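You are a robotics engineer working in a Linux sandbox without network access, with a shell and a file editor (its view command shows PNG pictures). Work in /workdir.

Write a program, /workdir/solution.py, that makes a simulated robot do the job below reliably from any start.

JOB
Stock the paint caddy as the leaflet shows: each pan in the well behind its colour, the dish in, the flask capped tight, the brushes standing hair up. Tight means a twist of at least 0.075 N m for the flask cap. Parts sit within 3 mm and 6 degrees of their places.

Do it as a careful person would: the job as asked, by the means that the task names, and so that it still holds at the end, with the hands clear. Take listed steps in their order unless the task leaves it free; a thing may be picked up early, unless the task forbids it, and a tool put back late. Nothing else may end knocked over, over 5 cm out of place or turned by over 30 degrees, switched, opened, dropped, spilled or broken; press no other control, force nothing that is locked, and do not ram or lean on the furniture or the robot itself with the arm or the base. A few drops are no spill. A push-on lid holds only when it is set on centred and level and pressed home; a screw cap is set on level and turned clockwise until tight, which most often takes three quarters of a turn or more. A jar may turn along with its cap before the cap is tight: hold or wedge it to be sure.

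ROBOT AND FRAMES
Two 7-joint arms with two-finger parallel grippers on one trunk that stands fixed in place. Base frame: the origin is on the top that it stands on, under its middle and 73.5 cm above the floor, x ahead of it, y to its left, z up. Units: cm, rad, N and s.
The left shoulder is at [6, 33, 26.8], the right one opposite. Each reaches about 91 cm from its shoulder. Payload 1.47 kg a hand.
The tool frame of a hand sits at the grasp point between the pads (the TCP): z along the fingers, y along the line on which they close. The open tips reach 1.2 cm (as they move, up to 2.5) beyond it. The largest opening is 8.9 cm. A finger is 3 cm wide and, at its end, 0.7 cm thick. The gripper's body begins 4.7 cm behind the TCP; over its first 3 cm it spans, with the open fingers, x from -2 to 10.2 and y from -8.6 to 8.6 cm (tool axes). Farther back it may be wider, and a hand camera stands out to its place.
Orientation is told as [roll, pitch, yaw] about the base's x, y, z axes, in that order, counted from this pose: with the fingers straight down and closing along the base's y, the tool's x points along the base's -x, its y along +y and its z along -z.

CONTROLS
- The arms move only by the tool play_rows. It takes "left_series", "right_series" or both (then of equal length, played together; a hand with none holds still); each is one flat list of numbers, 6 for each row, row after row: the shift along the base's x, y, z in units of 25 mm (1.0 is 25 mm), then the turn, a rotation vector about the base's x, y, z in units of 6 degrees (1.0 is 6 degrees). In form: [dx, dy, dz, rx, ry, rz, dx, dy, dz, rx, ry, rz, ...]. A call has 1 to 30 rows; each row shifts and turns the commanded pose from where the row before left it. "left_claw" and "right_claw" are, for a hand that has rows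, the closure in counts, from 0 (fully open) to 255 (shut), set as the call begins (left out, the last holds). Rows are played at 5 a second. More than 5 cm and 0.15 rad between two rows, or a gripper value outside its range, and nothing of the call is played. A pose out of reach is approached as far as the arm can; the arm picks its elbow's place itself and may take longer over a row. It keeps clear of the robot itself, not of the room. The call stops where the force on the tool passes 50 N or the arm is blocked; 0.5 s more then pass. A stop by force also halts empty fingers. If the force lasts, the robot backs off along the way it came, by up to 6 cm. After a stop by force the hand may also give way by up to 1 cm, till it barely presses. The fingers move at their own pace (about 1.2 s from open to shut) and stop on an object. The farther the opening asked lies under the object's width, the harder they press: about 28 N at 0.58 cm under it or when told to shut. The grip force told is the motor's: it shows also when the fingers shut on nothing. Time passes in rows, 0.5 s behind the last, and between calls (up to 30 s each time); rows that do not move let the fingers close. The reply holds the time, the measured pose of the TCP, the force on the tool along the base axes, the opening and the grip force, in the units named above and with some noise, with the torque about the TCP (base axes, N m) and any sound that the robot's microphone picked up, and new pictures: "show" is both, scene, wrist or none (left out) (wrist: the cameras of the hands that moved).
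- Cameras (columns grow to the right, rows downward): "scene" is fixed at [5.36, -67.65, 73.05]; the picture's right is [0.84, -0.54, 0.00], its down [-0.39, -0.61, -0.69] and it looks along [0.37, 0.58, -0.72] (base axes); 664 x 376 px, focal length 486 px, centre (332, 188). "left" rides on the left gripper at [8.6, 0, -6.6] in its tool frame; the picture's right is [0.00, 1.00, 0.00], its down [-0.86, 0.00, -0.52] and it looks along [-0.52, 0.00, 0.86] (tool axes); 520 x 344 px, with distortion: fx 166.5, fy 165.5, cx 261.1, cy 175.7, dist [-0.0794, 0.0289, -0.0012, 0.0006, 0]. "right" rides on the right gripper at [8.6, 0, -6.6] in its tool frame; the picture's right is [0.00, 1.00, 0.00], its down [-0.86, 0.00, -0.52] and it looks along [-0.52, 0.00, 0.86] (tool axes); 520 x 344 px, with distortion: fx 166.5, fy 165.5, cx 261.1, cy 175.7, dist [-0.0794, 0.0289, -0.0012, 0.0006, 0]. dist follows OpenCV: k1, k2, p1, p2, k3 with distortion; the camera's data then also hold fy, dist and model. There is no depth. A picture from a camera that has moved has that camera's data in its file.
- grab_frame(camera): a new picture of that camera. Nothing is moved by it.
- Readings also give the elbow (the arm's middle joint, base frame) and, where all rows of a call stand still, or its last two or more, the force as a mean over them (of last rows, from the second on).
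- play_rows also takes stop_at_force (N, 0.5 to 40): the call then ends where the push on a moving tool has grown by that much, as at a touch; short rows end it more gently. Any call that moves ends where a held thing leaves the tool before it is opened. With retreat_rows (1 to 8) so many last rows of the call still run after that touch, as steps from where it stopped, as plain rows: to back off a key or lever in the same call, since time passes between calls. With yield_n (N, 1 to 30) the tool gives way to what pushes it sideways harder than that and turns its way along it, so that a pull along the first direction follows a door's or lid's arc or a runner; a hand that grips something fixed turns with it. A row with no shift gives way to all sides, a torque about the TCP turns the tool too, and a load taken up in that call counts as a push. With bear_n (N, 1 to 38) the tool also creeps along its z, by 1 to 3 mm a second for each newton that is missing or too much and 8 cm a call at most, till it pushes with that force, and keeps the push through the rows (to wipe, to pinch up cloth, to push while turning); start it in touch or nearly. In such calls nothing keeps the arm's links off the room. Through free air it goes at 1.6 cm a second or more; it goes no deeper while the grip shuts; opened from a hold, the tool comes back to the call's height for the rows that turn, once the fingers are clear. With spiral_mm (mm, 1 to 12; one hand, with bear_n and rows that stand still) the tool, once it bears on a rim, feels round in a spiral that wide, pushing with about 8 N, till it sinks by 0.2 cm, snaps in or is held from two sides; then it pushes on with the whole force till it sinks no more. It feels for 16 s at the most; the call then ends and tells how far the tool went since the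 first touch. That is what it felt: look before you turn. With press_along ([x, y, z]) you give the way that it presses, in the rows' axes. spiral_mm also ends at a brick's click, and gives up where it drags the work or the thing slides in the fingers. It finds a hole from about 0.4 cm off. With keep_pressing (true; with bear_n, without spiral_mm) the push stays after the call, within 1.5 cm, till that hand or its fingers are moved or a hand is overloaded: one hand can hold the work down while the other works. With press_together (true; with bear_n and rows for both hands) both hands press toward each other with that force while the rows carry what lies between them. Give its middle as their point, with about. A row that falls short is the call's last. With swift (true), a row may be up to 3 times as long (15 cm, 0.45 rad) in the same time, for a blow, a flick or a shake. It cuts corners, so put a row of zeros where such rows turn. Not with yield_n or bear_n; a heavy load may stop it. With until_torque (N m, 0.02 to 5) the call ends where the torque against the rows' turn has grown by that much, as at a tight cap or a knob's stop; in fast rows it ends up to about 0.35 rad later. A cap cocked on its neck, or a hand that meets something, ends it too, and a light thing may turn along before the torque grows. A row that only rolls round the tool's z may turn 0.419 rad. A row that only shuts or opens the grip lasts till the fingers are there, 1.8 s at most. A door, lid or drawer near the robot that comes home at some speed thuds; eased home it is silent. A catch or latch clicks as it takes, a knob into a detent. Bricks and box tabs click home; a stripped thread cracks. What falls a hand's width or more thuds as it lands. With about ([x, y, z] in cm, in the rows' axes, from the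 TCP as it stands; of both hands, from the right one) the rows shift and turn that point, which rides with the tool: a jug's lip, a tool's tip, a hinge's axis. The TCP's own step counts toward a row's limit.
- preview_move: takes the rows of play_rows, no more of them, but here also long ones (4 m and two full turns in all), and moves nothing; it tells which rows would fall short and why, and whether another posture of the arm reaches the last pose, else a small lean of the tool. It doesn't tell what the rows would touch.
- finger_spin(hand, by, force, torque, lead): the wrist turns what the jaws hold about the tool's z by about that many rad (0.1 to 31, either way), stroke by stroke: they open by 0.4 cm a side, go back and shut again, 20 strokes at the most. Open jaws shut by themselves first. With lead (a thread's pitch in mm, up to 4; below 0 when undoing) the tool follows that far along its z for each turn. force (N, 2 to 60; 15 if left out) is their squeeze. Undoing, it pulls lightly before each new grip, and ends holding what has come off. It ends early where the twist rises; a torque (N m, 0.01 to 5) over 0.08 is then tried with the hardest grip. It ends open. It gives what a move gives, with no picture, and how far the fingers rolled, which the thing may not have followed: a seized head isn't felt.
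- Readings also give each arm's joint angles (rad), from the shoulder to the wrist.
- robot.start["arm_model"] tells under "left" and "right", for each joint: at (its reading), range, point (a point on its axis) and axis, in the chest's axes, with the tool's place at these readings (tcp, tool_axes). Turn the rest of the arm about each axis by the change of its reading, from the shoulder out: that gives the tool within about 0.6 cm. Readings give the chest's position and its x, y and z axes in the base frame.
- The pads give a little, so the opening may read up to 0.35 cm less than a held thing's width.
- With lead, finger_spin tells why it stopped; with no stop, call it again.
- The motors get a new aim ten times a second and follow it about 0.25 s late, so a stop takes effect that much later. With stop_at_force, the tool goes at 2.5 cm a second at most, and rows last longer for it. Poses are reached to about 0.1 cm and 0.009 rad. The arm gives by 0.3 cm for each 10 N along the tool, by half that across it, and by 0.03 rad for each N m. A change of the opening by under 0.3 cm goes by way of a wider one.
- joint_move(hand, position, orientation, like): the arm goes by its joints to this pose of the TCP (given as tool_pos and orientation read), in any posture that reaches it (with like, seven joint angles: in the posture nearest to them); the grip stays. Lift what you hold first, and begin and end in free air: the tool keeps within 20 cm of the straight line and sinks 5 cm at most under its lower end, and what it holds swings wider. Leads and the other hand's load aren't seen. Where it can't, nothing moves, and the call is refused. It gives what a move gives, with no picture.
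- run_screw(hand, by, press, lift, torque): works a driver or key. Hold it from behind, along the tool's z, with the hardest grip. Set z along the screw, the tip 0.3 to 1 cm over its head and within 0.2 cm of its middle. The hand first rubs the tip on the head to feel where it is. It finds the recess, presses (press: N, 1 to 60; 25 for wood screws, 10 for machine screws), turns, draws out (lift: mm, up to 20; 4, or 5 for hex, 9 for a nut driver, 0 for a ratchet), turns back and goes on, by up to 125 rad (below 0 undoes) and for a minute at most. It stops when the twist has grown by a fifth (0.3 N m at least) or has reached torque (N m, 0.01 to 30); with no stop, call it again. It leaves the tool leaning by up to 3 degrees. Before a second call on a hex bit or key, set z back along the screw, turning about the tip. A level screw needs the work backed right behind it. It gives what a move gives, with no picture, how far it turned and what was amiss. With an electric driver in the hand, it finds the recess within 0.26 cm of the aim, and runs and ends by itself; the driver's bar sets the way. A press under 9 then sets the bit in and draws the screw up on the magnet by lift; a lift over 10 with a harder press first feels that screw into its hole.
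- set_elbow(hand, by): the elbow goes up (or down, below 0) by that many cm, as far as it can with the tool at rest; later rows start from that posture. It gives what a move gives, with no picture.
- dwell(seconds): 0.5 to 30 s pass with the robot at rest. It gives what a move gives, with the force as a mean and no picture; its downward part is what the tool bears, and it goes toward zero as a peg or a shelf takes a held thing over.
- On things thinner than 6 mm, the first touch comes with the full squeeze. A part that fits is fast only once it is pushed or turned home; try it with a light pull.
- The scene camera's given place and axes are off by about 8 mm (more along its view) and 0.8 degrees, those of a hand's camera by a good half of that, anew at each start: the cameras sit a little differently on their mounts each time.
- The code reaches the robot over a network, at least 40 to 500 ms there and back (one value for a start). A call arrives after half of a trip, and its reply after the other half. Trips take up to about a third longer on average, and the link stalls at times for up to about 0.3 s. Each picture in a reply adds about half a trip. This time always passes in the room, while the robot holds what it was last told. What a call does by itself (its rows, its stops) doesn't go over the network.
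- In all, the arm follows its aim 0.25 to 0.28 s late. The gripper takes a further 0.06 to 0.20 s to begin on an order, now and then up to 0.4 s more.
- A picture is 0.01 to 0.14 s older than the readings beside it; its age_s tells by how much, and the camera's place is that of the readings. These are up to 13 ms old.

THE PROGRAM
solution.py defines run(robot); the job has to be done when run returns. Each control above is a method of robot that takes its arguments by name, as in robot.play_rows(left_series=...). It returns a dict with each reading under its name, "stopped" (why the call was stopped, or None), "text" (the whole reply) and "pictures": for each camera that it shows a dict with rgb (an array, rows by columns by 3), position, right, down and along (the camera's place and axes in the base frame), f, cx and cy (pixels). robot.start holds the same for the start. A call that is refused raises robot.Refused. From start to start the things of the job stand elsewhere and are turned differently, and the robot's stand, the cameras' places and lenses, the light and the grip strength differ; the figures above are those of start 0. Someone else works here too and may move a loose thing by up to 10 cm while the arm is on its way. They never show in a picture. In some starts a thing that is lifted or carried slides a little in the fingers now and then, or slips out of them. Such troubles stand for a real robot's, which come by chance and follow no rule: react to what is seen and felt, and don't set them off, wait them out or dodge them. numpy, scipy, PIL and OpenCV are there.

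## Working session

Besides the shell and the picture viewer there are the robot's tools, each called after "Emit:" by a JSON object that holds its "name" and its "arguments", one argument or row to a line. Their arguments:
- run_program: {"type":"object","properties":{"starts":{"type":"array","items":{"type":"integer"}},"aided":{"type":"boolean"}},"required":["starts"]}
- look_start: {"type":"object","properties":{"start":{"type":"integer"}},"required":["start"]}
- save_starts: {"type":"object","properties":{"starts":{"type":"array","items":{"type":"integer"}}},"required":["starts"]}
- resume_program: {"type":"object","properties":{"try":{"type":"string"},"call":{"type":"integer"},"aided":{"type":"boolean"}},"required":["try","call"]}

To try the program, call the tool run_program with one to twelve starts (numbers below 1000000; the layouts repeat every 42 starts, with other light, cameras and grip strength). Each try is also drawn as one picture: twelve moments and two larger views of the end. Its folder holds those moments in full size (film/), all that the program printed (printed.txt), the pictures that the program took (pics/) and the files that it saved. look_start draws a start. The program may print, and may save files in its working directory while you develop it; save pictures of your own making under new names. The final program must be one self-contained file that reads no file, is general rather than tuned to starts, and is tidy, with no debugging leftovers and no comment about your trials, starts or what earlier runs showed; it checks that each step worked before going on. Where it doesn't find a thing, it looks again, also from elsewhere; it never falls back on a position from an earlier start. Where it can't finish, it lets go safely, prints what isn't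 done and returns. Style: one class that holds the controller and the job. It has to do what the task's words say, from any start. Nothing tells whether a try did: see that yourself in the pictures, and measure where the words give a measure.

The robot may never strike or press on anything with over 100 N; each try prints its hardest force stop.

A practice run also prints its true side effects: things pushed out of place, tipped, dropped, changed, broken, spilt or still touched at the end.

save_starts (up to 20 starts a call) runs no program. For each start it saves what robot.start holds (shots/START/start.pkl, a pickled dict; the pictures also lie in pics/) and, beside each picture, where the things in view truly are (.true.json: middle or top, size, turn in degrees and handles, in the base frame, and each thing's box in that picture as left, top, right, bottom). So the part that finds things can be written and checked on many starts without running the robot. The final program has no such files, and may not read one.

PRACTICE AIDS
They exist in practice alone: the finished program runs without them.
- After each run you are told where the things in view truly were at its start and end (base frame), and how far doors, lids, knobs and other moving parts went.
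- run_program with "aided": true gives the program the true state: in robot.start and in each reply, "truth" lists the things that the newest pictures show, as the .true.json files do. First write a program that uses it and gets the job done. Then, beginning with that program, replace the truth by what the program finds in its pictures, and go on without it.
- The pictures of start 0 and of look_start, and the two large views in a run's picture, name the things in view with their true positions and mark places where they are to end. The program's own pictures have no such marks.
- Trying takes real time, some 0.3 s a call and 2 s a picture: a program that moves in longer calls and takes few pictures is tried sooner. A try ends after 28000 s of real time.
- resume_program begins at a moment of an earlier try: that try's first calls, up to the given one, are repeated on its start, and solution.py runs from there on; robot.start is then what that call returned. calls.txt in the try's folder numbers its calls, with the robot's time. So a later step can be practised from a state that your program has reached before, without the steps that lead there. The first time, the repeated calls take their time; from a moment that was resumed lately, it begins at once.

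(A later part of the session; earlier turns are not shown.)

Emit:
{"name": "run_program", "arguments": {
  "starts": [47,54,57,74,50,63],
  "aided": true
}}

```text
start 47: the program ran to its end; ended at 1310 s after 521 calls; force stops 0; side effects: none; picture: runs/018_start47/film.png
truly, at the start (base frame, cm): paint caddy middle [23.3, -33.6, 1.4], turned -85.0 degrees; yellow paint pan middle [33.9, -57.0, 0.7], turned -68.0 degrees; orange paint pan middle [10.5, -56.5, 0.7], turned -27.0 degrees; red paint pan middle [42.3, -52.4, 0.7], turned -76.0 degrees; pink paint pan middle [16.7, -50.7, 0.7], turned -98.0 degrees; purple paint pan middle [44.5, -60.5, 0.7], turned -69.0 degrees; blue paint pan middle [8.7, -43.8, 0.7], turned 4.0 degrees; teal paint pan middle [15.5, -58.8, 0.7], turned -55.0 degrees; green paint pan middle [39.2, -57.6, 0.7], turned -145.0 degrees; beige paint pan middle [27.0, -56.3, 0.7], turned -88.0 degrees; brown paint pan middle [39.1, -64.5, 0.7], turned -111.0 degrees; grey paint pan middle [10.2, -50.6, 0.7], turned -58.0 degrees; black paint pan middle [36.3, -51.6, 0.7], turned -77.0 degrees; mixing dish middle [41.1, -44.2, 0.9], turned -61.0 degrees; square water flask middle [36.3, -31.2, 3.1], turned -155.0 degrees; thin red brush middle [34.1, -11.3, 1.7], turned -88.0 degrees
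truly, at the end (base frame, cm): paint caddy middle [23.4, -33.5, 1.4], turned -85.0 degrees; yellow paint pan middle [24.1, -22.2, 2.9], turned 95.0 degrees; orange paint pan middle [24.3, -25.0, 2.9], turned 95.0 degrees; red paint pan middle [24.6, -27.8, 2.9], turned 95.0 degrees; pink paint pan middle [24.8, -30.6, 2.9], turned 95.0 degrees; purple paint pan middle [25.1, -33.4, 2.9], turned -85.0 degrees; blue paint pan middle [25.3, -36.2, 2.9], turned 95.0 degrees; teal paint pan middle [18.5, -22.7, 2.9], turned 95.0 degrees; green paint pan middle [18.8, -25.5, 2.9], turned -85.0 degrees; beige paint pan middle [19.0, -28.3, 2.9], turned -85.0 degrees; brown paint pan middle [19.2, -31.1, 2.9], turned -85.0 degrees; grey paint pan middle [19.5, -33.9, 2.9], turned -85.0 degrees; black paint pan middle [19.7, -36.6, 2.9], turned 95.0 degrees; mixing dish middle [20.8, -42.8, 3.1], turned -53.0 degrees; square water flask middle [28.3, -42.2, 4.3], turned 7.0 degrees; thin red brush middle [28.2, -22.5, 8.6], turned 168.0 degrees
 he force on the tool changed by as muc
[473 1172s]   placed blue brush True 1 off 1.04 sc 0.60 miss 0.37 seat [ 28.66 -28.57   8.6 ] []
[473 1172s] PLAN red brush ('left', array([51.76, -1.03,  3.63, -0.5 ,  4.21]), 0.7, 2.1, '') dt 0.6
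[478 1189s]   again red brush ok 1 [ 34.08 -11.56   1.69] d [-0.06 -0.41] sc 0.49 miss 0.21 [([34.1, -11.4, 1.8], -87.0, 90)]
[481 1194s]   hold A [ 0.07 -0.02] 0.2 deg sc 0.54 ('true-est', array([-0.08, -0.07, -0.03]), 90)
[485 1206s]   hold B [ 0.03 -0.05] -0.2 deg sc 0.44 ('true-est', array([ 0.1 , -0.  ,  0.09]), 1)
[487 1212s]   lower True err [ 0.01 -0.05 -0.15] pitch 1.07  he force on the tool changed by as muc
[491 1217s]   caddy UNTRACKED (array([ 23.36, -33.53,   0.  ]), -85.2)
[506 1247s] REVIEW [ 28.16 -22.59   8.6 ] changed [] missing [] dt 18.0
[518 1288s] REVIEW [ 23.38 -33.49   0.  ] changed [] missing [] dt 16.5
...................................................................................................
...................................................................................................
...................................................................................................
...................................................................................................
...................................................................................................
...................................................................................................
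...................................................................................................
...................................................................................................
...................................................................................................
...................................................................................................
...................................................................................................
...................................................................................................
...................................................................................................
...................................................................................................
...................................................................................................
...................................................................................................

[520 1309s] END done 18

start 54: the program ran to its end; ended at 1046 s after 474 calls; force stops 0; side effects: none; picture: runs/018_start54/film.png
truly, at the start (base frame, cm): paint caddy middle [23.2, -24.8, 1.4], turned -79.0 degrees; yellow paint pan middle [34.4, -46.1, 0.7], turned -99.0 degrees; orange paint pan middle [9.5, -46.7, 0.7], turned -109.0 degrees; red paint pan middle [45.6, -40.5, 0.7], turned -82.0 degrees; pink paint pan middle [21.0, -51.6, 0.7], turned -92.0 degrees; purple paint pan middle [53.2, -41.9, 0.7], turned -59.0 degrees; blue paint pan middle [21.7, -42.2, 0.7], turned -87.0 degrees; teal paint pan middle [16.8, -45.9, 0.7], turned -2.0 degrees; green paint pan middle [48.8, -47.5, 0.7], turned -73.0 degrees; beige paint pan middle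 [27.1, -46.8, 0.7], turned -95.0 degrees; brown paint pan middle [46.0, -52.6, 0.7], turned -90.0 degrees; grey paint pan middle [9.4, -41.1, 0.7], turned -100.0 degrees; black paint pan middle [37.8, -39.3, 0.7], turned -87.0 degrees; mixing dish middle [40.3, -32.9, 0.9], turned -110.0 degrees; square water flask middle [42.3, -24.4, 3.1], turned -75.0 degrees; thin red brush middle [36.2, -2.4, 1.7], turned -102.0 degrees
truly, at the end (base frame, cm): paint caddy middle [23.2, -24.8, 1.4], turned -80.0 degrees; yellow paint pan middle [22.7, -13.6, 2.9], turned 100.0 degrees; orange paint pan middle [23.2, -16.3, 2.9], turned 100.0 degrees; red paint pan middle [23.8, -19.0, 2.9], turned 100.0 degrees; pink paint pan middle [24.3, -21.8, 2.9], turned 100.0 degrees; purple paint pan middle [24.7, -24.5, 2.9], turned 100.0 degrees; blue paint pan middle [25.3, -27.2, 2.9], turned 100.0 degrees; teal paint pan middle [17.2, -14.6, 2.9], turned 100.0 degrees; green paint pan middle [17.8, -17.3, 2.9], turned 100.0 degrees; beige paint pan middle [18.2, -20.1, 2.9], turned 100.0 degrees; brown paint pan middle [18.7, -22.8, 2.9], turned 101.0 degrees; grey paint pan middle [8.6, -41.0, 0.7], turned -102.0 degrees; black paint pan middle [19.8, -28.3, 2.9], turned -80.0 degrees; mixing dish middle [21.4, -34.3, 3.1], turned -96.0 degrees; square water flask middle [28.8, -33.0, 4.3], turned -170.0 degrees; thin red brush middle [26.8, -13.6, 8.6], turned 175.0 degrees
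02, -0.27]), 2)
[440 927s]   lower True err [ 0.05 -0.02  0.21] pitch 1.08  he force on the tool changed by as muc
[444 932s]   placed red brush True 1 off 0.41 sc 0.43 miss 0.26 seat [ 26.86 -13.47   8.6 ] [([26.8, -13.6, 8.6], 175.0, 1)]
[459 960s]   placed red pan UNSEATED 4 off 0.09 sc 0.40 miss 0.13 seat [ 23.77 -19.     2.92] [([23.8, -19.0, 2.9], 100.0, 0)]
[459 960s] REVIEW [ 23.15 -24.82   0.  ] changed [] missing [] dt 38.3
[459 960s] PLAN grey pan None dt 7.4
[459 960s] PLAN grey pan None dt 7.1
[471 1011s]   placed orange pan UNSEATED 4 off 0.18 sc 0.34 miss 0.27 seat [ 23.27 -16.25   2.92] [([23.2, -16.3, 2.9], 100.0, 0)]
[471 1011s] REVIEW [ 23.2 -24.8   0. ] changed [('orange pan', None, False, [([23.2, -16.3, 2.9], 100.0, 0)])] missing ['orange pan'] dt 42.9
Not done: the orange pan is not in its place.
Not done: the grey pan is not in its place.
...................................................................................................
...................................................................................................
...................................................................................................
...................................................................................................
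...................................................................................................
...................................................................................................
...................................................................................................
...................................................................................................
...................................................................................................
...................................................................................................
...................................................................................................
...................................................................................................
...................................................................................................
...................................................................................................
...................................................................................................
...................................................................................................

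[473 1046s] END done 16

start 57: the program ran to its end; ended at 2891 s after 1297 calls; force stops 0; side effects: none; picture: runs/018_start57/film.png
truly, at the start (base frame, cm): paint caddy middle [23.8, -4.6, 1.4], turned -93.0 degrees; yellow paint pan middle [40.3, -18.1, 0.7], turned -77.0 degrees; orange paint pan middle [13.3, -26.7, 0.7], turned -91.0 degrees; red paint pan middle [46.4, -22.8, 0.7], turned -91.0 degrees; pink paint pan middle [16.2, -22.1, 0.7], turned -82.0 degrees; purple paint pan middle [47.1, -29.9, 0.7], turned -84.0 degrees; blue paint pan middle [11.4, -17.4, 0.7], turned -115.0 degrees; teal paint pan middle [17.3, -35.3, 0.7], turned -90.0 degrees; green paint pan middle [29.5, -31.8, 0.7], turned -78.0 degrees; beige paint pan middle [30.2, -25.6, 0.7], turned 31.0 degrees; brown paint pan middle [39.2, -30.6, 0.7], turned -82.0 degrees; grey paint pan middle [21.5, -29.4, 0.7], turned -75.0 degrees; black paint pan middle [40.2, -25.5, 0.7], turned 37.0 degrees; mixing dish middle [38.3, -11.0, 0.9], turned -127.0 degrees; square water flask middle [38.5, -3.4, 3.1], turned -95.0 degrees; thin red brush middle [33.5, 17.4, 1.7], turned -109.0 degrees
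truly, at the end (base frame, cm): paint caddy middle [22.7, -5.0, 1.4], turned -88.0 degrees; yellow paint pan middle [23.9, 6.3, 2.9], turned 92.0 degrees; orange paint pan middle [33.5, -32.4, 0.7], turned -144.0 degrees; red paint pan middle [24.1, 0.7, 2.9], turned 92.0 degrees; pink paint pan middle [24.2, -2.2, 2.9], turned -88.0 degrees; purple paint pan middle [24.3, -4.9, 2.9], turned 92.0 degrees; blue paint pan middle [24.4, -7.7, 2.9], turned -88.0 degrees; teal paint pan middle [18.4, 6.1, 2.9], turned 92.0 degrees; green paint pan middle [18.4, 3.3, 2.9], turned 92.0 degrees; beige paint pan middle [18.5, 0.5, 2.9], turned -88.0 degrees; brown paint pan middle [42.1, -22.4, 0.7], turned 30.0 degrees; grey paint pan middle [18.7, -5.1, 2.9], turned -88.0 degrees; black paint pan middle [18.7, -8.0, 2.9], turned -88.0 degrees; mixing dish middle [19.5, -14.1, 3.1], turned -33.0 degrees; square water flask middle [27.1, -14.0, 4.3], turned 2.0 degrees; thin red brush middle [28.5, 5.6, 8.6], turned -163.0 degrees
 0.54 ('true-est', array([-0.09,  0.01,  0.14]), 0)
[1267 2830s]   hold B [-0.  0.] 0.1 deg sc 0.39 ('true-est', array([-0.17, -0.01,  0.2 ]), 0)
[1270 2834s]   lower True err [-0.05 -0.    0.17] pitch -0.00 PRESS 
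[1273 2836s]   placed grey pan True 1 off 0.24 sc 0.46 miss 0.27 seat [18.7  -5.16  2.92] [([18.7, -5.1, 2.9], -88.0, 0)]
[1289 2857s]   placed brown pan UNSEATED 4 off 0.18 sc 0.27 miss 0.21 seat [18.58 -2.33  2.92] [([42.1, -22.4, 0.7], 30.0, 0)]
[1289 2857s] REVIEW [22.7  -5.03  0.  ] changed [('brown pan', None, False, [([42.1, -22.4, 0.7], 30.0, 0)])] missing ['brown pan'] dt 31.0
Not done: the blue pan is not in its place.
Not done: the purple pan is not in its place.
Not done: the red pan is not in its place.
Not done: the orange pan is not in its place.
Not done: the yellow pan is not in its place.
Not done: the brown pan is not in its place.
...................................................................................................
...................................................................................................
...................................................................................................
...................................................................................................
...................................................................................................
...................................................................................................
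...................................................................................................
...................................................................................................
...................................................................................................
...................................................................................................
...................................................................................................
...................................................................................................
...................................................................................................
...................................................................................................
...................................................................................................
...................................................................................................

[1291 2891s] END done 12

start 74: the program ran to its end; ended at 1791 s after 840 calls; force stops 0; side effects: none; picture: runs/018_start74/film.png
truly, at the start (base frame, cm): paint caddy middle [24.3, -13.1, 1.4], turned -103.0 degrees; yellow paint pan middle [35.1, -37.7, 0.7], turned -95.0 degrees; orange paint pan middle [10.0, -42.6, 0.7], turned -78.0 degrees; red paint pan middle [41.7, -31.7, 0.7], turned -92.0 degrees; pink paint pan middle [27.7, -36.2, 0.7], turned -73.0 degrees; purple paint pan middle [45.2, -38.8, 0.7], turned -97.0 degrees; blue paint pan middle [15.7, -33.4, 0.7], turned -112.0 degrees; teal paint pan middle [27.9, -41.6, 0.7], turned -109.0 degrees; green paint pan middle [39.9, -41.5, 0.7], turned 173.0 degrees; beige paint pan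 middle [24.0, -31.2, 0.7], turned -83.0 degrees; brown paint pan middle [35.0, -43.2, 0.7], turned -90.0 degrees; grey paint pan middle [16.4, -39.5, 0.7], turned -115.0 degrees; black paint pan middle [34.4, -32.8, 0.7], turned -97.0 degrees; mixing dish middle [39.9, -21.7, 0.9], turned -73.0 degrees; square water flask middle [41.6, -14.3, 3.1], turned -90.0 degrees; thin red brush middle [25.5, 9.4, 1.7], turned -86.0 degrees
truly, at the end (base frame, cm): paint caddy middle [23.0, -13.5, 1.4], turned -101.0 degrees; yellow paint pan middle [26.8, -2.9, 2.9], turned 79.0 degrees; orange paint pan middle [26.2, -5.7, 2.9], turned 79.0 degrees; red paint pan middle [25.7, -8.4, 2.9], turned 79.0 degrees; pink paint pan middle [25.2, -11.2, 2.9], turned 79.0 degrees; purple paint pan middle [24.6, -13.9, 2.9], turned 79.0 degrees; blue paint pan middle [24.1, -16.6, 2.9], turned -102.0 degrees; teal paint pan middle [21.3, -1.8, 2.9], turned 79.0 degrees; green paint pan middle [20.8, -4.6, 2.9], turned -101.0 degrees; beige paint pan middle [20.2, -7.3, 2.9], turned 79.0 degrees; brown paint pan middle [19.7, -10.0, 2.9], turned 79.0 degrees; grey paint pan middle [19.2, -12.5, 3.2], turned 79.0 degrees; black paint pan middle [18.5, -15.5, 2.9], turned -101.0 degrees; mixing dish middle [17.8, -21.7, 3.1], turned -53.0 degrees; square water flask middle [25.2, -23.3, 4.3], turned -10.0 degrees; thin red brush middle [30.7, -4.4, 8.6], turned -177.0 degrees
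0.01] 0.1 deg sc 0.29 ('true-est', array([-0.81,  0.  ,  0.33]), 3)
[816 1725s]   caddy True (array([ 23.02, -13.6 ,   0.  ]), -101.3)
[819 1730s]   lower True err [0.04 0.13 0.32] pitch -0.06 PRESS 
[822 1733s]   placed grey pan True 1 off 0.23 sc 0.35 miss 0.26 seat [ 19.1  -12.82   2.92] [([19.2, -12.5, 3.2], 79.0, 26)]
[838 1756s]   placed red pan UNSEATED 4 off 0.16 sc 0.43 miss 0.25 seat [25.65 -8.44  2.92] [([25.7, -8.4, 2.9], 79.0, 0)]
[838 1756s]   placed orange pan UNSEATED 4 off 0.22 sc 0.42 miss 0.42 seat [26.2  -5.7   2.92] [([26.2, -5.7, 2.9], 79.0, 0)]
[838 1756s] REVIEW [ 23.02 -13.6    0.  ] changed [('red pan', None, False, [([25.7, -8.4, 2.9], 79.0, 0)]), ('orange pan', None, False, [([26.2, -5.7, 2.9], 79.0, 0)])] missing ['red pan', 'orange pan'] dt 32.7
Not done: the red pan is not in its place.
Not done: the orange pan is not in its place.
...................................................................................................
...................................................................................................
...................................................................................................
...................................................................................................
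...................................................................................................
...................................................................................................
...................................................................................................
...................................................................................................
...................................................................................................
...................................................................................................
...................................................................................................
...................................................................................................
...................................................................................................
...................................................................................................
...................................................................................................
...................................................................................................

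[840 1791s] END done 16

start 50: the program ran to its end; ended at 8467 s after 3695 calls; force stops 1, the hardest at 50 N; side effects: none; picture: runs/018_start50/film.png
truly, at the start (base frame, cm): paint caddy middle [26.8, -14.6, 1.4], turned -99.0 degrees; yellow paint pan middle [35.0, -38.4, 0.7], turned -76.0 degrees; orange paint pan middle [11.7, -39.4, 0.7], turned -84.0 degrees; red paint pan middle [39.5, -30.3, 0.7], turned 93.0 degrees; pink paint pan middle [27.3, -37.9, 0.7], turned 33.0 degrees; purple paint pan middle [52.5, -38.4, 0.7], turned -109.0 degrees; blue paint pan middle [22.5, -31.9, 0.7], turned -84.0 degrees; teal paint pan middle [19.2, -43.2, 0.7], turned -74.0 degrees; green paint pan middle [28.4, -43.2, 0.7], turned -58.0 degrees; beige paint pan middle [27.6, -33.1, 0.7], turned -96.0 degrees; brown paint pan middle [42.4, -35.6, 0.7], turned -78.0 degrees; grey paint pan middle [19.8, -38.1, 0.7], turned -121.0 degrees; black paint pan middle [34.3, -33.3, 0.7], turned -101.0 degrees; mixing dish middle [45.0, -23.1, 0.9], turned 35.0 degrees; square water flask middle [43.0, -11.1, 3.1], turned -168.0 degrees; thin red brush middle [27.3, 10.5, 1.7], turned -89.0 degrees
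truly, at the end (base frame, cm): paint caddy middle [25.1, -13.5, 1.4], turned -96.0 degrees; yellow paint pan middle [27.8, -2.6, 2.9], turned 84.0 degrees; orange paint pan middle [10.4, -39.4, 0.7], turned -80.0 degrees; red paint pan middle [27.3, -8.2, 2.9], turned -96.0 degrees; pink paint pan middle [27.0, -11.0, 2.9], turned 84.0 degrees; purple paint pan middle [26.7, -13.7, 2.9], turned 84.0 degrees; blue paint pan middle [26.4, -16.5, 2.9], turned -96.0 degrees; teal paint pan middle [22.2, -2.0, 2.9], turned 84.0 degrees; green paint pan middle [21.9, -4.7, 2.9], turned 84.0 degrees; beige paint pan middle [21.7, -7.6, 2.9], turned -96.0 degrees; brown paint pan middle [21.4, -10.3, 2.9], turned 83.0 degrees; grey paint pan middle [29.5, -44.5, 0.7], turned 150.0 degrees; black paint pan middle [20.8, -15.9, 2.9], turned -96.0 degrees; mixing dish middle [20.7, -22.2, 3.1], turned 0.0 degrees; square water flask middle [28.2, -23.0, 4.3], turned 84.0 degrees; thin red brush middle [31.9, -3.7, 8.6], turned -141.0 degrees
othing moved
[3664 8409s]   hold B [ 0.   -0.12] 0.0 deg sc 0.46 ('true-est', array([ 0.08, -0.01,  0.06]), 4)
[3664 8409s]   caddy UNTRACKED (array([ 25.05, -13.51,   0.  ]), -95.9)
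[3666 8412s]   lower True err [-0.04  0.01  0.05] pitch -0.30  he force on the tool changed by as muc
[3669 8415s]   placed teal pan True 1 off 0.10 sc 0.56 miss 0.24 seat [22.25 -1.96  2.92] [([22.2, -2.0, 2.9], 84.0, 0)]
[3685 8435s]   placed teal pan UNSEATED 3 off 0.11 sc 0.45 miss 0.03 seat [22.25 -1.94  2.92] [([22.2, -2.0, 2.9], 84.0, 0)]
[3685 8435s] REVIEW [ 25.02 -13.52   0.  ] changed [] missing [] dt 27.6
Not done: the purple pan is not in its place.
Not done: the red pan is not in its place.
Not done: the orange pan is not in its place.
Not done: the yellow pan is not in its place.
Not done: the black pan is not in its place.
Not done: the grey pan is not in its place.
...................................................................................................
...................................................................................................
...................................................................................................
...................................................................................................
...................................................................................................
...................................................................................................
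...................................................................................................
...................................................................................................
...................................................................................................
...................................................................................................
...................................................................................................
...................................................................................................
...................................................................................................
...................................................................................................
...................................................................................................
...................................................................................................

[3687 8467s] END done 12

start 63: the program ran to its end; ended at 6806 s after 2992 calls; force stops 1, the hardest at 50 N; side effects: none; picture: runs/018_start63/film.png
truly, at the start (base frame, cm): paint caddy middle [28.8, -3.9, 1.4], turned -91.0 degrees; yellow paint pan middle [42.9, -17.3, 0.7], turned -116.0 degrees; orange paint pan middle [10.7, -20.5, 0.7], turned -102.0 degrees; red paint pan middle [46.1, -22.7, 0.7], turned -69.0 degrees; pink paint pan middle [29.9, -26.9, 0.7], turned -83.0 degrees; purple paint pan middle [52.3, -30.5, 0.7], turned -68.0 degrees; blue paint pan middle [12.7, -12.6, 0.7], turned -88.0 degrees; teal paint pan middle [19.8, -20.5, 0.7], turned -112.0 degrees; green paint pan middle [39.7, -25.4, 0.7], turned -105.0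 degrees; beige paint pan middle [26.3, -22.7, 0.7], turned -103.0 degrees; brown paint pan middle [40.8, -29.7, 0.7], turned -73.0 degrees; grey paint pan middle [13.6, -26.2, 0.7], turned -64.0 degrees; black paint pan middle [33.3, -21.4, 0.7], turned -9.0 degrees; mixing dish middle [41.3, -9.3, 0.9], turned -87.0 degrees; square water flask middle [40.4, -1.9, 3.1], turned -154.0 degrees; thin red brush middle [32.8, 18.2, 1.7], turned -102.0 degrees
truly, at the end (base frame, cm): paint caddy middle [25.6, -4.3, 1.4], turned -86.0 degrees; yellow paint pan middle [42.9, 5.0, 0.7], turned -120.0 degrees; orange paint pan middle [44.3, 7.7, 0.7], turned 61.0 degrees; red paint pan middle [26.8, 1.3, 2.9], turned 94.0 degrees; pink paint pan middle [27.0, -1.5, 2.9], turned 94.0 degrees; purple paint pan middle [32.6, -29.7, 0.7], turned 61.0 degrees; blue paint pan middle [31.2, -32.1, 0.7], turned -120.0 degrees; teal paint pan middle [20.8, 6.5, 2.9], turned -86.0 degrees; green paint pan middle [43.1, -4.7, 0.7], turned -145.0 degrees; beige paint pan middle [21.2, 1.0, 2.9], turned -86.0 degrees; brown paint pan middle [21.4, -1.8, 2.9], turned 94.0 degrees; grey paint pan middle [21.6, -4.6, 2.9], turned 94.0 degrees; black paint pan middle [21.8, -7.4, 2.9], turned 94.0 degrees; mixing dish middle [22.8, -13.6, 3.1], turned 8.0 degrees; square water flask middle [30.3, -13.1, 4.3], turned 4.0 degrees; thin red brush middle [30.6, 6.5, 8.6], turned -161.0 degrees
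]), 0)
[2968 6750s]   lower True err [-0.02  0.03  0.02] pitch -0.00  he force on the tool changed by as muc
[2971 6752s]   caddy True (array([25.67, -4.32,  0.  ]), -85.9)
[2971 6752s]   placed teal pan True 1 off 0.17 sc 0.47 miss 0.34 seat [20.89  6.57  2.92] [([20.8, 6.5, 2.9], -86.0, 0)]
[2987 6772s]   placed green pan UNSEATED 4 off 0.22 sc 0.36 miss 0.70 seat [21.02  3.72  2.92] [([43.1, -4.7, 0.7], -145.0, 0)]
[2987 6772s] REVIEW [25.67 -4.32  0.  ] changed [('green pan', (array([43.37, -4.61,  0.42]), (35.2, 'tilt', 21.5)), np.False_, [([43.1, -4.7, 0.7], -145.0, 0)])] missing [] dt 35.7
Not done: the blue pan is not in its place.
Not done: the purple pan is not in its place.
Not done: the red pan is not in its place.
Not done: the orange pan is not in its place.
Not done: the yellow pan is not in its place.
Not done: the green pan is not in its place.
...................................................................................................
...................................................................................................
...................................................................................................
...................................................................................................
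...................................................................................................
...................................................................................................
...................................................................................................
...................................................................................................
...................................................................................................
...................................................................................................
...................................................................................................
...................................................................................................
...................................................................................................
...................................................................................................
...................................................................................................
...................................................................................................

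[2989 6806s] END done 12
```

```bash
cd /workdir; cat > tmp/odd.sh <<'E'
#!/bin/bash
# odd lines of a run
grep -E "FAILED|LOST|UNSEATED|UNTRACKED|REVIEW|SET ASIDE|STAGE|None|STOP|SOUND|REFUSED|PRESS|SPIRAL|CRASH|Error|Not done|END|found;" /workdir/runs/$1/printed.txt | sed 's/array(//g; s/he force on the tool changed by as muc.*//; s/np.False_/F/g; s/np.True_/T/g' | cut -c1-${2:-230}
E
chmod +x tmp/odd.sh; tmp/odd.sh 018_start54; echo; tmp/odd.sh 018_start57 | head -70
```

```text
[66 100s] found; missing [] leaflets [([ 49.5, -13.5,   0. ]), -1.5), ([55.75, 38.5 ,  0.  ]), -1.5)]
[85 164s]   lower True err [ 0.03  0.08 -0.04] pitch -0.30 PRESS 
[109 209s]   lower True err [0.   0.06 0.26] pitch -0.30 PRESS 
[128 241s]   lower True err [0.02 0.06 0.  ] pitch -0.30 PRESS 
[147 273s]   lower True err [ 0.02  0.04 -0.06] pitch -0.00 PRESS 
[166 309s]   lower FAILED err [0.06 0.08 0.48] pitch -0.50 PRESS 
[172 316s]   lower True err [-0.07  0.01  0.07] pitch -0.50 PRESS 
[190 346s]   lower FAILED err [ 0.06 -0.01  0.53] pitch 0.00 PRESS 
[214 387s]   lower True err [ 0.12 -0.02 -0.05] pitch -0.30 PRESS 
[217 390s] PLAN grey pan ('right', [10.39, -1.16,  3.08, -0.5 ,  3.2 ]), 2.0, 5.6, ('STAGE', [ 38.5, -44.5]))) dt 5.6
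[227 420s]   pick FAILED w 5.58 [ 10.85 -44.05   6.18] None
[240 440s] REVIEW [  9.42 -41.07   0.71] changed [('grey pan', ([  8.72, -40.99,   0.71]), (79.3, 'tilt', 0.0)), F, [([8.6, -41.0, 0.7], -102.0, 0)])] missing [] dt 0.6
[240 440s] PLAN grey pan None dt 4.6
[256 477s]   lower FAILED err [0.12 0.11 0.56] pitch -0.50 PRESS 
[262 484s]   lower True err [-0.03  0.03 -0.03] pitch -0.50 PRESS 
[321 589s] PLAN grey pan None dt 6.8
[337 628s]   lower FAILED err [-0.02 -0.04  0.48] pitch -0.30 PRESS 
[344 652s]   lower True err [-0.19  0.12  0.06] pitch -0.30 SPIRAL 
[363 683s]   lower True err [-0.03 -0.    0.07] pitch -0.00 PRESS 
   REFUSED joint_move it found no way there; nothing moved
[459 960s]   placed red pan UNSEATED 4 off 0.09 sc 0.40 miss 0.13 seat [ 23.77 -19.     2.92] [([23.8, -19.0, 2.9], 100.0, 0)]
[459 960s] REVIEW [ 23.15 -24.82   0.  ] changed [] missing [] dt 38.3
[459 960s] PLAN grey pan None dt 7.4
[459 960s] PLAN grey pan None dt 7.1
[471 1011s]   placed orange pan UNSEATED 4 off 0.18 sc 0.34 miss 0.27 seat [ 23.27 -16.25   2.92] [([23.2, -16.3, 2.9], 100.0, 0)]
[471 1011s] REVIEW [ 23.2 -24.8   0. ] changed [('orange pan', None, False, [([23.2, -16.3, 2.9], 100.0, 0)])] missing ['orange pan'] dt 42.9
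Not done: the orange pan is not in its place.
Not done: the grey pan is not in its place.
[473 1046s] END done 16

[68 99s] found; missing [] leaflets [([ 51.25, -11.25,   0.  ]), 1.5)]
[106 191s]   lower FAILED err [0.07 0.05 0.44] pitch -0.00 PRESS 
[113 214s]   lower True err [ 0.09  0.   -0.07] pitch -0.00 SPIRAL 
[132 244s]   lower FAILED err [0.05 0.01 0.52] pitch -0.50 PRESS 
[156 278s]   lower True err [ 0.05 -0.01 -0.06] pitch -0.00 PRESS 
[159 281s] PLAN orange pan ('right', [10.77,  0.7 ,  3.38, -0.5 ,  3.03]), 2.0, 5.0, ('STAGE', [40. ,  3.5]))) dt 7.1
[176 318s]   SET ASIDE
[208 367s]   lower FAILED err [-0.06  0.06  0.49] pitch -0.00 PRESS 
[231 400s]   lower True err [-0.01 -0.02 -0.1 ] pitch -0.00 PRESS 
[250 442s]   lower True err [0.07 0.05 0.11] pitch -0.50 PRESS 
[305 524s] PLAN teal pan ('right', [11.68, -0.19,  3.38, -0.5 ,  3.35]), 2.0, 3.4, ('STAGE', [ 32.5, -32.5]))) dt 15.6
[322 568s]   SET ASIDE
[337 592s]   lower True err [-0.03  0.04  0.1 ] pitch 0.00 PRESS 
[355 618s]   lower True err [0.02 0.07 0.35] pitch 0.00 PRESS 
[373 646s]   lower FAILED err [0.09 0.01 1.5 ] pitch 0.01 PRESS 
[381 657s]   lower True err [0.01 0.09 0.1 ] pitch 0.01 PRESS 
[420 803s]   lower FAILED err [ 0.09 -0.14  2.07] pitch 1.07 PRESS 
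[426 810s]   lower FAILED err [0.1  0.   2.07] pitch 1.07 PRESS 
[432 818s]   lower FAILED err [-0.03 -0.14  2.07] pitch 1.07 PRESS 
[438 826s]   lower FAILED err [ 0.17 -0.07  2.  ] pitch 1.07 PRESS 
[444 833s]   lower FAILED err [ 0.04 -0.12  1.88] pitch 1.07 PRESS 
[450 841s]   lower FAILED err [ 0.01 -0.16  1.77] pitch 1.07 PRESS 
[456 848s]   lower FAILED err [0.03 0.02 1.73] pitch 1.07 PRESS 
[462 856s]   lower FAILED err [ 0.12 -0.03  1.71] pitch 1.07 PRESS 
[463 857s]   put FAILED w 1.07 None
   REFUSED joint_move it found no way there; nothing moved
[468 873s]   travel FAILED left [ 33.5  -32.5    4.59  -0.5    0.  ] [ 33.47 -32.61   8.1   -0.49   0.  ] None None
   REFUSED joint_move it found no way there; nothing moved
[479 897s]   SET ASIDE
   REFUSED joint_move it found no way there; nothing moved
[550 1035s]   placed brown pan UNSEATED 4 off 0.17 sc 0.44 miss 0.10 seat [20.19 -1.24  2.92] [([20.2, -1.3, 2.9], 86.0, 0)]
[550 1035s]   placed green pan UNSEATED 4 off 0.17 sc 0.42 miss 0.11 seat [20.64  4.34  2.92] [([20.7, 4.4, 2.9], 86.0, 0)]
[550 1035s] REVIEW [23.95 -4.37  0.  ] changed [('green pan', ([20.74,  4.27,  3.51]), (86.6, 'tilt', 0.0)), F, [([20.7, 4.4, 2.9], 86.0, 0)])] missing [] dt 61.5
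[562 1085s]   pick FAILED w 4.56 [20.64  3.84  9.49] None
[577 1107s]   placed red pan UNSEATED 4 off 0.19 sc 0.43 miss 0.05 seat [26.    1.1   2.92] [([26.1, 1.1, 2.9], 86.0, 0)]
[577 1107s] REVIEW [20.58  3.94  3.51] changed [('red pan', ([25.85,  1.13,  3.52]), (88.5, 'tilt', 0.0)), F, [([26.1, 1.1, 2.9], 86.0, 0)]), ('green pan', ([20.64,  4.39,  3.52]), (84.3, 'tilt', 0.0)), F, [([20.6, 4.4, 2.9], 86.0
[586 1152s]   pick FAILED w 4.61 [20.61  4.81  9.5 ] None
[602 1173s]   placed orange pan UNSEATED 4 off 0.23 sc 0.38 miss 0.07 seat [26.21  3.88  2.92] [([26.2, 3.8, 2.9], 85.0, 0)]
[602 1173s] REVIEW [20.71  4.77  3.51] changed [('orange pan', ([26.03,  3.91,  3.51]), (88.6, 'tilt', 0.0)), F, [([26.2, 3.8, 2.9], 85.0, 0)])] missing [] dt 34.3
[611 1218s]   pick FAILED w 4.58 [20.66  6.26  9.75] None
[629 1244s]   caddy UNTRACKED ([23.94, -4.36,  0.  ]), -94.6)
[641 1263s] REVIEW [20.69  5.08  3.51] changed [('red pan', ([25.07,  1.25,  3.51]), (87.6, 'tilt', 0.0)), F, [([25.1, 1.3, 2.9], 88.0, 0)]), ('orange pan', ([25.2 ,  3.9 ,  3.51]), (89.0, 'tilt', 0.0)), F, [([25.1, 4.0, 2.9], 88.
[651 1303s]   again green pan LOST 1 [19.52  4.26  3.51] d [0. 0.] sc 0.34 miss 0.31 [([19.5, 4.3, 2.9], 88.0, 0)]
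[651 1303s]   pick FAILED w 4.58 [19.58  5.99  9.33] None
[667 1323s] REVIEW [19.52  4.26  3.51] changed [('green pan', ([19.49,  4.24,  2.92]), (-91.7, 'tilt', 0.0)), True, [([19.5, 4.3, 2.9], 88.0, 0)])] missing [] dt 16.2
[667 1323s] PLAN red pan ('right', [38.17,  1.08,  6.65, -0.3 ,  5.78]), 2.0, 5.0, ('STAGE', [ 32.5, -32.5]))) dt 94.8
[678 1376s]   pick FAILED w 5.11 [22.66 -0.57  9.87] None
[694 1395s]   placed grey pan UNSEATED 4 off 0.19 sc 0.38 miss 0.01 seat [19.24 -4.17  2.92] [([19.3, -4.2, 2.9], 88.0, 0)]
[694 1395s]   placed green pan UNSEATED 4 off 0.18 sc 0.40 miss 0.01 seat [19.49  4.23  2.92] [([19.5, 4.3, 2.9], 88.0, 0)]
[694 1395s] REVIEW [24.41  0.66  3.51] changed [('red pan', ([25.07,  1.27,  3.52]), (88.3, 'tilt', 0.0)), F, [([25.1, 1.3, 2.9], 88.0, 0)]), ('grey pan', ([19.37, -4.06,  3.52]), (88.4, 'tilt', 0.0)), F, [([19.3, -4.2, 2.9], 88.0
[694 1395s] PLAN red pan ('right', [39.51,  1.08,  6.67,  0.75,  1.13]), 2.0, 5.6, ('STAGE', [ 32.5, -32.5]))) dt 84.7
[707 1447s]   pick FAILED w 5.61 [23.04  3.85  9.11] None
[725 1472s]   placed teal pan UNSEATED 4 off 0.16 sc 0.41 miss 0.01 seat [19.58  7.03  2.92] [([19.6, 7.1, 2.9], 88.0, 0)]
[725 1472s] REVIEW [24.88  1.26  3.52] changed [] missing [] dt 21.5
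[725 1472s] PLAN red pan ('right', [39.41,  1.07,  6.24,  0.9 ,  1.15]), 2.0, 5.6, ('STAGE', [ 32.5, -32.5]))) dt 59.9
[733 1514s]   travel FAILED right [23.21  3.77  8.42  0.9  -4.07] [23.25  3.62 16.68  0.9  -4.07] None None
[733 1514s]   pick FAILED w 5.61 [23.25  3.62 16.68] None
[751 1539s] REVIEW [25.11  1.26  3.52] changed [] missing [] dt 10.7
[751 1539s] PLAN red pan ('right', [37.61,  1.09,  6.72,  0.62,  2.61]), 2.0, 5.0, ('STAGE', [ 32.5, -32.5]))) dt 63.9
[763 1590s]   pick FAILED w 5.02 [21.84 -0.57  9.45] None
[779 1612s] REVIEW [25.    1.3   3.52] changed [] missing [] dt 10.8
[779 1612s] PLAN red pan ('right', [39.19,  1.05,  6.67,  0.75,  1.43]), 2.0, 5.0, ('STAGE', [ 32.5, -32.5]))) dt 60.6
[792 1664s]   pick FAILED w 5.0 [23.58  2.56  9.19] None
[808 1686s] REVIEW [25.05  1.24  3.52] changed [] missing [] dt 10.8
[808 1686s] PLAN red pan ('left', [37.1 , -1.06,  6.65, -0.3 ,  1.64]), 2.0, 5.0, ('STAGE', [ 32.5, -32.5]))) dt 60.2
[820 1741s]   pick FAILED w 4.98 [22.66 -0.02 10.12] None
[835 1762s] REVIEW [24.53  0.99  3.52] changed [('red pan', ([25.1 ,  1.31,  3.52]), (87.3, 'tilt', 0.0)), F, [([25.1, 1.3, 2.9], 88.0, 0)])] missing [] dt 11.5
[835 1762s] PLAN red pan ('left', [37.03, -1.06,  6.73,  0.5 ,  4.75]), 2.0, 5.0, ('STAGE', [ 32.5, -32.5]))) dt 66.7
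[847 1819s]   pick FAILED w 5.04 [22.67 -0.02  9.68] None
[863 1844s] REVIEW [25.08  1.33  3.52] changed [] missing [] dt 12.9
```

```bash
cd /workdir/runs; for d in 016_* 018_*; do echo $d $(stat -c %y $d/solution.py | cut -c12-19) $(stat -c %y $d/pics/$(ls $d/pics | head -1) | cut -c12-19) $(stat -c %y $d/log.pkl | cut -c12-19) $(stat -c %y $d/film.png | cut -c12-19) $(ls $d/pics/*.png | wc -l) pics $(wc -l < $d/calls.txt) calls lower: $(grep -c "lower" $d/printed.txt) press $(grep -ci "lower.*press" $d/printed.txt) spiral $(grep -c "SPIRAL" $d/printed.txt); done; sed -n 1,60p 018_start54/printed.txt | sed 's/array(//g' | cut -c1-200
```

```text
016_start43 22:34:38 00:00:00 22:56:39 00:00:00 119 pics 502 calls lower: 18 press 1 spiral 10
016_start47 22:34:18 00:00:00 23:00:09 00:00:00 113 pics 510 calls lower: 22 press 5 spiral 6
016_start54 22:34:18 00:00:00 22:38:35 00:00:00 30 pics 94 calls lower: 0 press 0 spiral 0
016_start57 22:34:18 00:00:00 23:00:19 00:00:00 145 pics 653 calls lower: 21 press 4 spiral 6
016_start67 22:34:18 00:00:00 22:57:44 00:00:00 107 pics 519 calls lower: 20 press 5 spiral 5
016_start74 22:34:38 00:00:00 22:54:26 00:00:00 109 pics 494 calls lower: 18 press 8 spiral 2
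018_start47 00:27:42 00:00:00 00:51:34 00:00:00 125 pics 520 calls lower: 20 press 11 spiral 1
018_start50 00:27:27 00:00:00 04:08:02 00:00:00 693 pics 3687 calls lower: 139 press 24 spiral 88
018_start54 00:27:27 00:00:00 00:49:42 00:00:00 108 pics 473 calls lower: 21 press 12 spiral 1
018_start57 00:27:27 00:00:00 01:46:21 00:00:00 259 pics 1291 calls lower: 51 press 20 spiral 8
018_start63 00:27:27 00:00:00 03:25:40 00:00:00 591 pics 2989 calls lower: 76 press 15 spiral 23
018_start74 00:27:42 00:00:00 01:02:56 00:00:00 203 pics 840 calls lower: 23 press 11 spiral 1
[38 55s] CADDY right {'calibrate': True} 4 ([ 23.2 , -24.78,   0.  ]), -79.4, 'tilt', 0.0) [0.18, -0.373, -0.019, 0.006, -0.011, -0.007]
[54 85s] CADDY left {'calibrate': True} 4 ([ 23.21, -24.75,   0.  ]), -79.2, 'tilt', 0.0) [0.052, 0.265, -0.345, -0.003, -0.005, -0.004]
[66 100s] found; missing [] leaflets [([ 49.5, -13.5,   0. ]), -1.5), ([55.75, 38.5 ,  0.  ]), -1.5)]
[66 100s] PLAN blue pan ('right', [18.25, -0.54,  3.5 , -0.3 ,  2.15]), 3.2, 4.6, '') dt 2.3
[74 144s]   again blue pan ok 1 [ 21.75 -42.16   0.72] d [0.06 0.08] sc 0.49 miss 0.16 [([21.7, -42.2, 0.7], -87.0, 0)]
[77 149s]   hold A [-0.03 -0.  ] -0.2 deg sc 0.56 ('true-est', [-0.04,  0.03, -0.02]), 0)
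[82 159s]   hold B [ 0.   -0.04] 0.2 deg sc 0.49 ('true-est', [-0.05, -0.05,  0.08]), 0)
[85 164s]   lower True err [ 0.03  0.08 -0.04] pitch -0.30 PRESS 
[88 167s]   placed blue pan True 1 off 0.15 sc 0.56 miss 0.36 seat [ 25.29 -27.2    2.92] [([25.3, -27.2, 2.9], 101.0, 0)]
[88 167s] PLAN purple pan ('right', [48.17, -0.19,  3.5 , -0.3 ,  2.33]), 3.2, 4.6, '') dt 0.9
[96 185s]   again purple pan ok 1 [ 53.28 -42.     0.71] d [ 0.01 -0.02] sc 0.48 miss 0.08 [([53.2, -41.9, 0.7], -59.0, 0)]
[99 190s]   hold A [0.02 0.  ] -0.1 deg sc 0.44 ('true-est', [0.07, 0.01, 0.03]), 0)
[106 204s]   hold B [ 0.   -0.07] 0.2 deg sc 0.45 ('true-est', [ 0.17,  0.  , -0.  ]), 1)
[109 209s]   lower True err [0.   0.06 0.26] pitch -0.30 PRESS 
[112 212s]   placed purple pan True 1 off 0.16 sc 0.56 miss 0.31 seat [ 24.76 -24.48   2.92] [([24.7, -24.4, 2.9], 101.0, 0)]
[112 212s] PLAN pink pan ('right', [24.01, -0.89,  3.5 , -0.3 ,  2.43]), 3.2, 4.6, '') dt 1.1
[117 222s]   again pink pan ok 1 [ 21.05 -51.63   0.71] d [0.02 0.01] sc 0.51 miss 0.12 [([21.0, -51.6, 0.7], -92.0, 0)]
[120 226s]   hold A [-0.13 -0.  ] -0.0 deg sc 0.54 ('true-est', [ 0.04, -0.01, -0.05]), 0)
[125 236s]   hold B [-0.   -0.03] 0.0 deg sc 0.38 ('true-est', [ 0.14,  0.01, -0.03]), 0)
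[128 241s]   lower True err [0.02 0.06 0.  ] pitch -0.30 PRESS 
[131 244s]   placed pink pan True 1 off 0.08 sc 0.44 miss 0.34 seat [ 24.27 -21.72   2.92] [([24.3, -21.7, 2.9], 101.0, 0)]
[131 244s] PLAN red pan ('right', [40.41, -0.19,  3.17,  0.  ,  1.86]), 3.2, 4.6, '') dt 0.7
[136 254s]   again red pan ok 1 [ 45.66 -40.64   0.71] d [-0.03 -0.08] sc 0.48 miss 0.19 [([45.6, -40.5, 0.7], -82.0, 0)]
[139 259s]   hold A [ 0.07 -0.  ] 0.1 deg sc 0.49 ('true-est', [-0.08,  0.04, -0.01]), 0)
[144 268s]   hold B [ 0.   -0.05] 0.2 deg sc 0.49 ('true-est', [-0.02, -0.  ,  0.06]), 0)
[147 273s]   lower True err [ 0.02  0.04 -0.06] pitch -0.00 PRESS 
[150 276s]   placed red pan True 1 off 0.15 sc 0.46 miss 0.33 seat [ 23.73 -18.98   2.92] [([23.8, -18.9, 2.9], 101.0, 0)]
[150 276s] PLAN orange pan ('right', [14.22, -1.33,  3.59, -0.5 ,  2.56]), 3.2, 4.6, '') dt 1.0
[156 291s]   again orange pan ok 1 [  9.49 -46.69   0.71] d [-0.   -0.02] sc 0.48 miss 0.11 [([9.5, -46.7, 0.7], -109.0, 0)]
[159 295s]   hold A [-0.13 -0.  ] -0.1 deg sc 0.47 ('true-est', [ 0.1 ,  0.05, -0.03]), 0)
[163 304s]   hold B [-0.   -0.14] 0.1 deg sc 0.35 ('true-est', [ 0.13, -0.04,  0.03]), 1)
[166 309s]   lower FAILED err [0.06 0.08 0.48] pitch -0.50 PRESS 
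[169 311s]   hold B [-0.   -0.01] 0.2 deg sc 0.33 ('true-est', [ 0.19, -0.03,  0.01]), 0)
[172 316s]   lower True err [-0.07  0.01  0.07] pitch -0.50 PRESS 
[175 319s]   placed orange pan True 1 off 0.07 sc 0.52 miss 0.15 seat [ 23.21 -16.23   2.92] [([23.2, -16.3, 2.9], 101.0, 0)]
[175 319s] PLAN yellow pan ('right', [31.38, -0.43,  3.17,  0.  ,  1.84]), 3.2, 4.6, '') dt 0.5
[180 328s]   again yellow pan ok 1 [ 34.46 -46.11   0.72] d [-0.02  0.05] sc 0.58 miss 0.15 [([34.4, -46.1, 0.7], -99.0, 0)]
[183 333s]   hold A [-0.02 -0.  ] 0.0 deg sc 0.46 ('true-est', [ 0.01,  0.02, -0.03]), 0)
[187 341s]   hold B [-0.    0.04] -0.1 deg sc 0.44 ('true-est', [-0.  , -0.03, -0.02]), 0)
[190 346s]   lower FAILED err [ 0.06 -0.01  0.53] pitch 0.00 PRESS 
[193 348s]   hold B [ 0.   -0.05] 0.2 deg sc 0.46 ('true-est', [ 0.02, -0.1 , -0.02]), 0)
[195 351s]   lower True err [ 0.01 -0.01  0.01] pitch -0.00  he force on the tool changed by as muc
[198 354s]   placed yellow pan True 1 off 0.13 sc 0.47 miss 0.30 seat [ 22.7  -13.51   2.92] [([22.7, -13.5, 2.9], 100.0, 0)]
[198 354s] PLAN black pan ('right', [32.57, -0.2 ,  3.55, -0.3 ,  3.4 ]), 2.0, 3.4, '') dt 5.4
[203 367s]   again black pan ok 1 [ 37.87 -39.3    0.71] d [-0.    0.03] sc 0.58 miss 0.04 [([37.8, -39.3, 0.7], -87.0, 0)]
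[206 372s]   hold A [ 0.04 -0.  ] 0.1 deg sc 0.34 ('true-est', [ 0.09,  0.06, -0.01]), 0)
[211 382s]   hold B [ 0.   -0.21] 0.2 deg sc 0.43 ('true-est', [ 0.05,  0.04, -0.01]), 2)
[214 387s]   lower True err [ 0.12 -0.02 -0.05] pitch -0.30 PRESS 
[217 390s]   caddy True ([ 23.23, -24.77,   0.  ]), -79.5)
[217 390s]   placed black pan True 1 off 0.22 sc 0.64 miss 0.18 seat [ 19.81 -28.26   2.92] [([19.8, -28.3, 2.9], -80.0, 0)]
[217 390s] PLAN grey pan ('right', [10.39, -1.16,  3.08, -0.5 ,  3.2 ]), 2.0, 5.6, ('STAGE', [ 38.5, -44.5]))) dt 5.6
[223 411s]   again grey pan ok 1 [  9.42 -41.07   0.71] d [-0.01 -0.04] sc 0.40 miss 0.12 [([9.4, -41.1, 0.7], -100.0, 0)]
[227 420s]   pick FAILED w 5.58 [ 10.85 -44.05   6.18] None
[240 440s] REVIEW [  9.42 -41.07   0.71] changed [('grey pan', ([  8.72, -40.99,   0.71]), (79.3, 'tilt', 0.0)), np.False_, [([8.6, -41.0, 0.7], -102.0, 0)])] missing [] dt 0.6
[240 440s] PLAN grey pan None dt 4.6
[240 440s] PLAN brown pan ('right', [44.65, -0.46,  3.59, -0.5 ,  2.03]), 3.2, 4.6, '') dt 1.4
[245 456s]   again brown pan ok 1 [ 46.01 -52.62   0.72] d [-0.01  0.04] sc 0.52 miss 0.10 [([46.0, -52.6, 0.7], -90.0, 0)]
[248 461s]   hold A [-0.08 -0.  ] 0.1 deg sc 0.50 ('true-est', [ 0.04,  0.06, -0.03]), 0)
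[253 472s]   hold B [ 0.   -0.02] -0.1 deg sc 0.34 ('true-est', [ 0.07, -0.07,  0.05]), 0)
[256 477s]   lower FAILED err [0.12 0.11 0.56] pitch -0.50 PRESS 
```

```bash
cd /workdir/runs; sed -n 1,45p 016_start54/printed.txt | sed 's/array(//g' | cut -c1-200
```

```text
[38 55s] CADDY right {'calibrate': True} 4 ([ 23.2 , -24.79,   0.  ]), -79.3, 'tilt', 0.0) [0.185, -0.35, -0.034, 0.006, -0.01, -0.009]
[54 84s] CADDY left {'calibrate': True} 4 ([ 23.24, -24.75,   0.  ]), -79.2, 'tilt', 0.0) [0.014, 0.343, -0.337, -0.0, -0.003, -0.004]
[66 98s] found; missing [] leaflets [([ 49.5, -13.5,   0. ]), -1.5), ([55.5 , 35.75,  0.  ]), 0.0)]
[66 98s] PLAN blue pan ('right', [18.25, -0.53,  3.5 , -0.3 ,  2.16]), 3.2, np.float64(4.6), '') dt 1.9
[74 133s]   again blue pan ok [ 21.76 -42.12   0.72] d [0.05 0.1 ] sc 0.49 miss 0.17 [([21.7, -42.2, 0.7], -87.0, 0)]
[77 138s]   hold A [-0.01 -0.  ] -0.1 deg sc 0.53 ('true-est', [-0.06,  0.06,  0.  ]), 0)
[82 147s]   hold B [ 0.   -0.04] 0.2 deg sc 0.49 ('true-est', [-0.05, -0.01,  0.03]), 0)
[82 147s]   caddy False ([ 23.24, -24.75,   0.  ]), -79.2)
Traceback (most recent call last):
  File "solution.py", line 1353, in run
    try: c.work()
         ~~~~~~^^
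  File "solution.py", line 1276, in work
    self.stock(thing)
    ~~~~~~~~~~^^^^^^^
  File "solution.py", line 1271, in stock
    self.deliver(hand, place)
    ~~~~~~~~~~~~^^^^^^^^^^^^^
  File "solution.py", line 1241, in deliver
    seated = place is None and self.put(hand, None)
                               ~~~~~~~~^^^^^^^^^^^^
  File "solution.py", line 1314, in new
    t=time.process_time(); r=old(*a,**k); last['dt']=time.process_time()-t
                             ~~~^^^^^^^^
  File "solution.py", line 1210, in put
    self.find_caddy(hand)
    ~~~~~~~~~~~~~~~^^^^^^
  File "solution.py", line 1314, in new
    t=time.process_time(); r=old(*a,**k); last['dt']=time.process_time()-t
                             ~~~^^^^^^^^
  File "solution.py", line 992, in find_caddy
    caddy, mount, agreeing = fit_caddy(views, caddy, reach, mount)
                             ~~~~~~~~~^^^^^^^^^^^^^^^^^^^^^^^^^^^^
  File "solution.py", line 547, in fit_caddy
    values = least_squares(lambda v: np.r_[misses(v).ravel(), v * stiffness], start, loss="soft_l1", f_scale=0.3).x
             ~~~~~~~~~~~~~^^^^^^^^^^^^^^^^^^^^^^^^^^^^^^^^^^^^^^^^^^^^^^^^^^^^^^^^^^^^^^^^^^^^^^^^^^^^^^^^^^^^^^^
```

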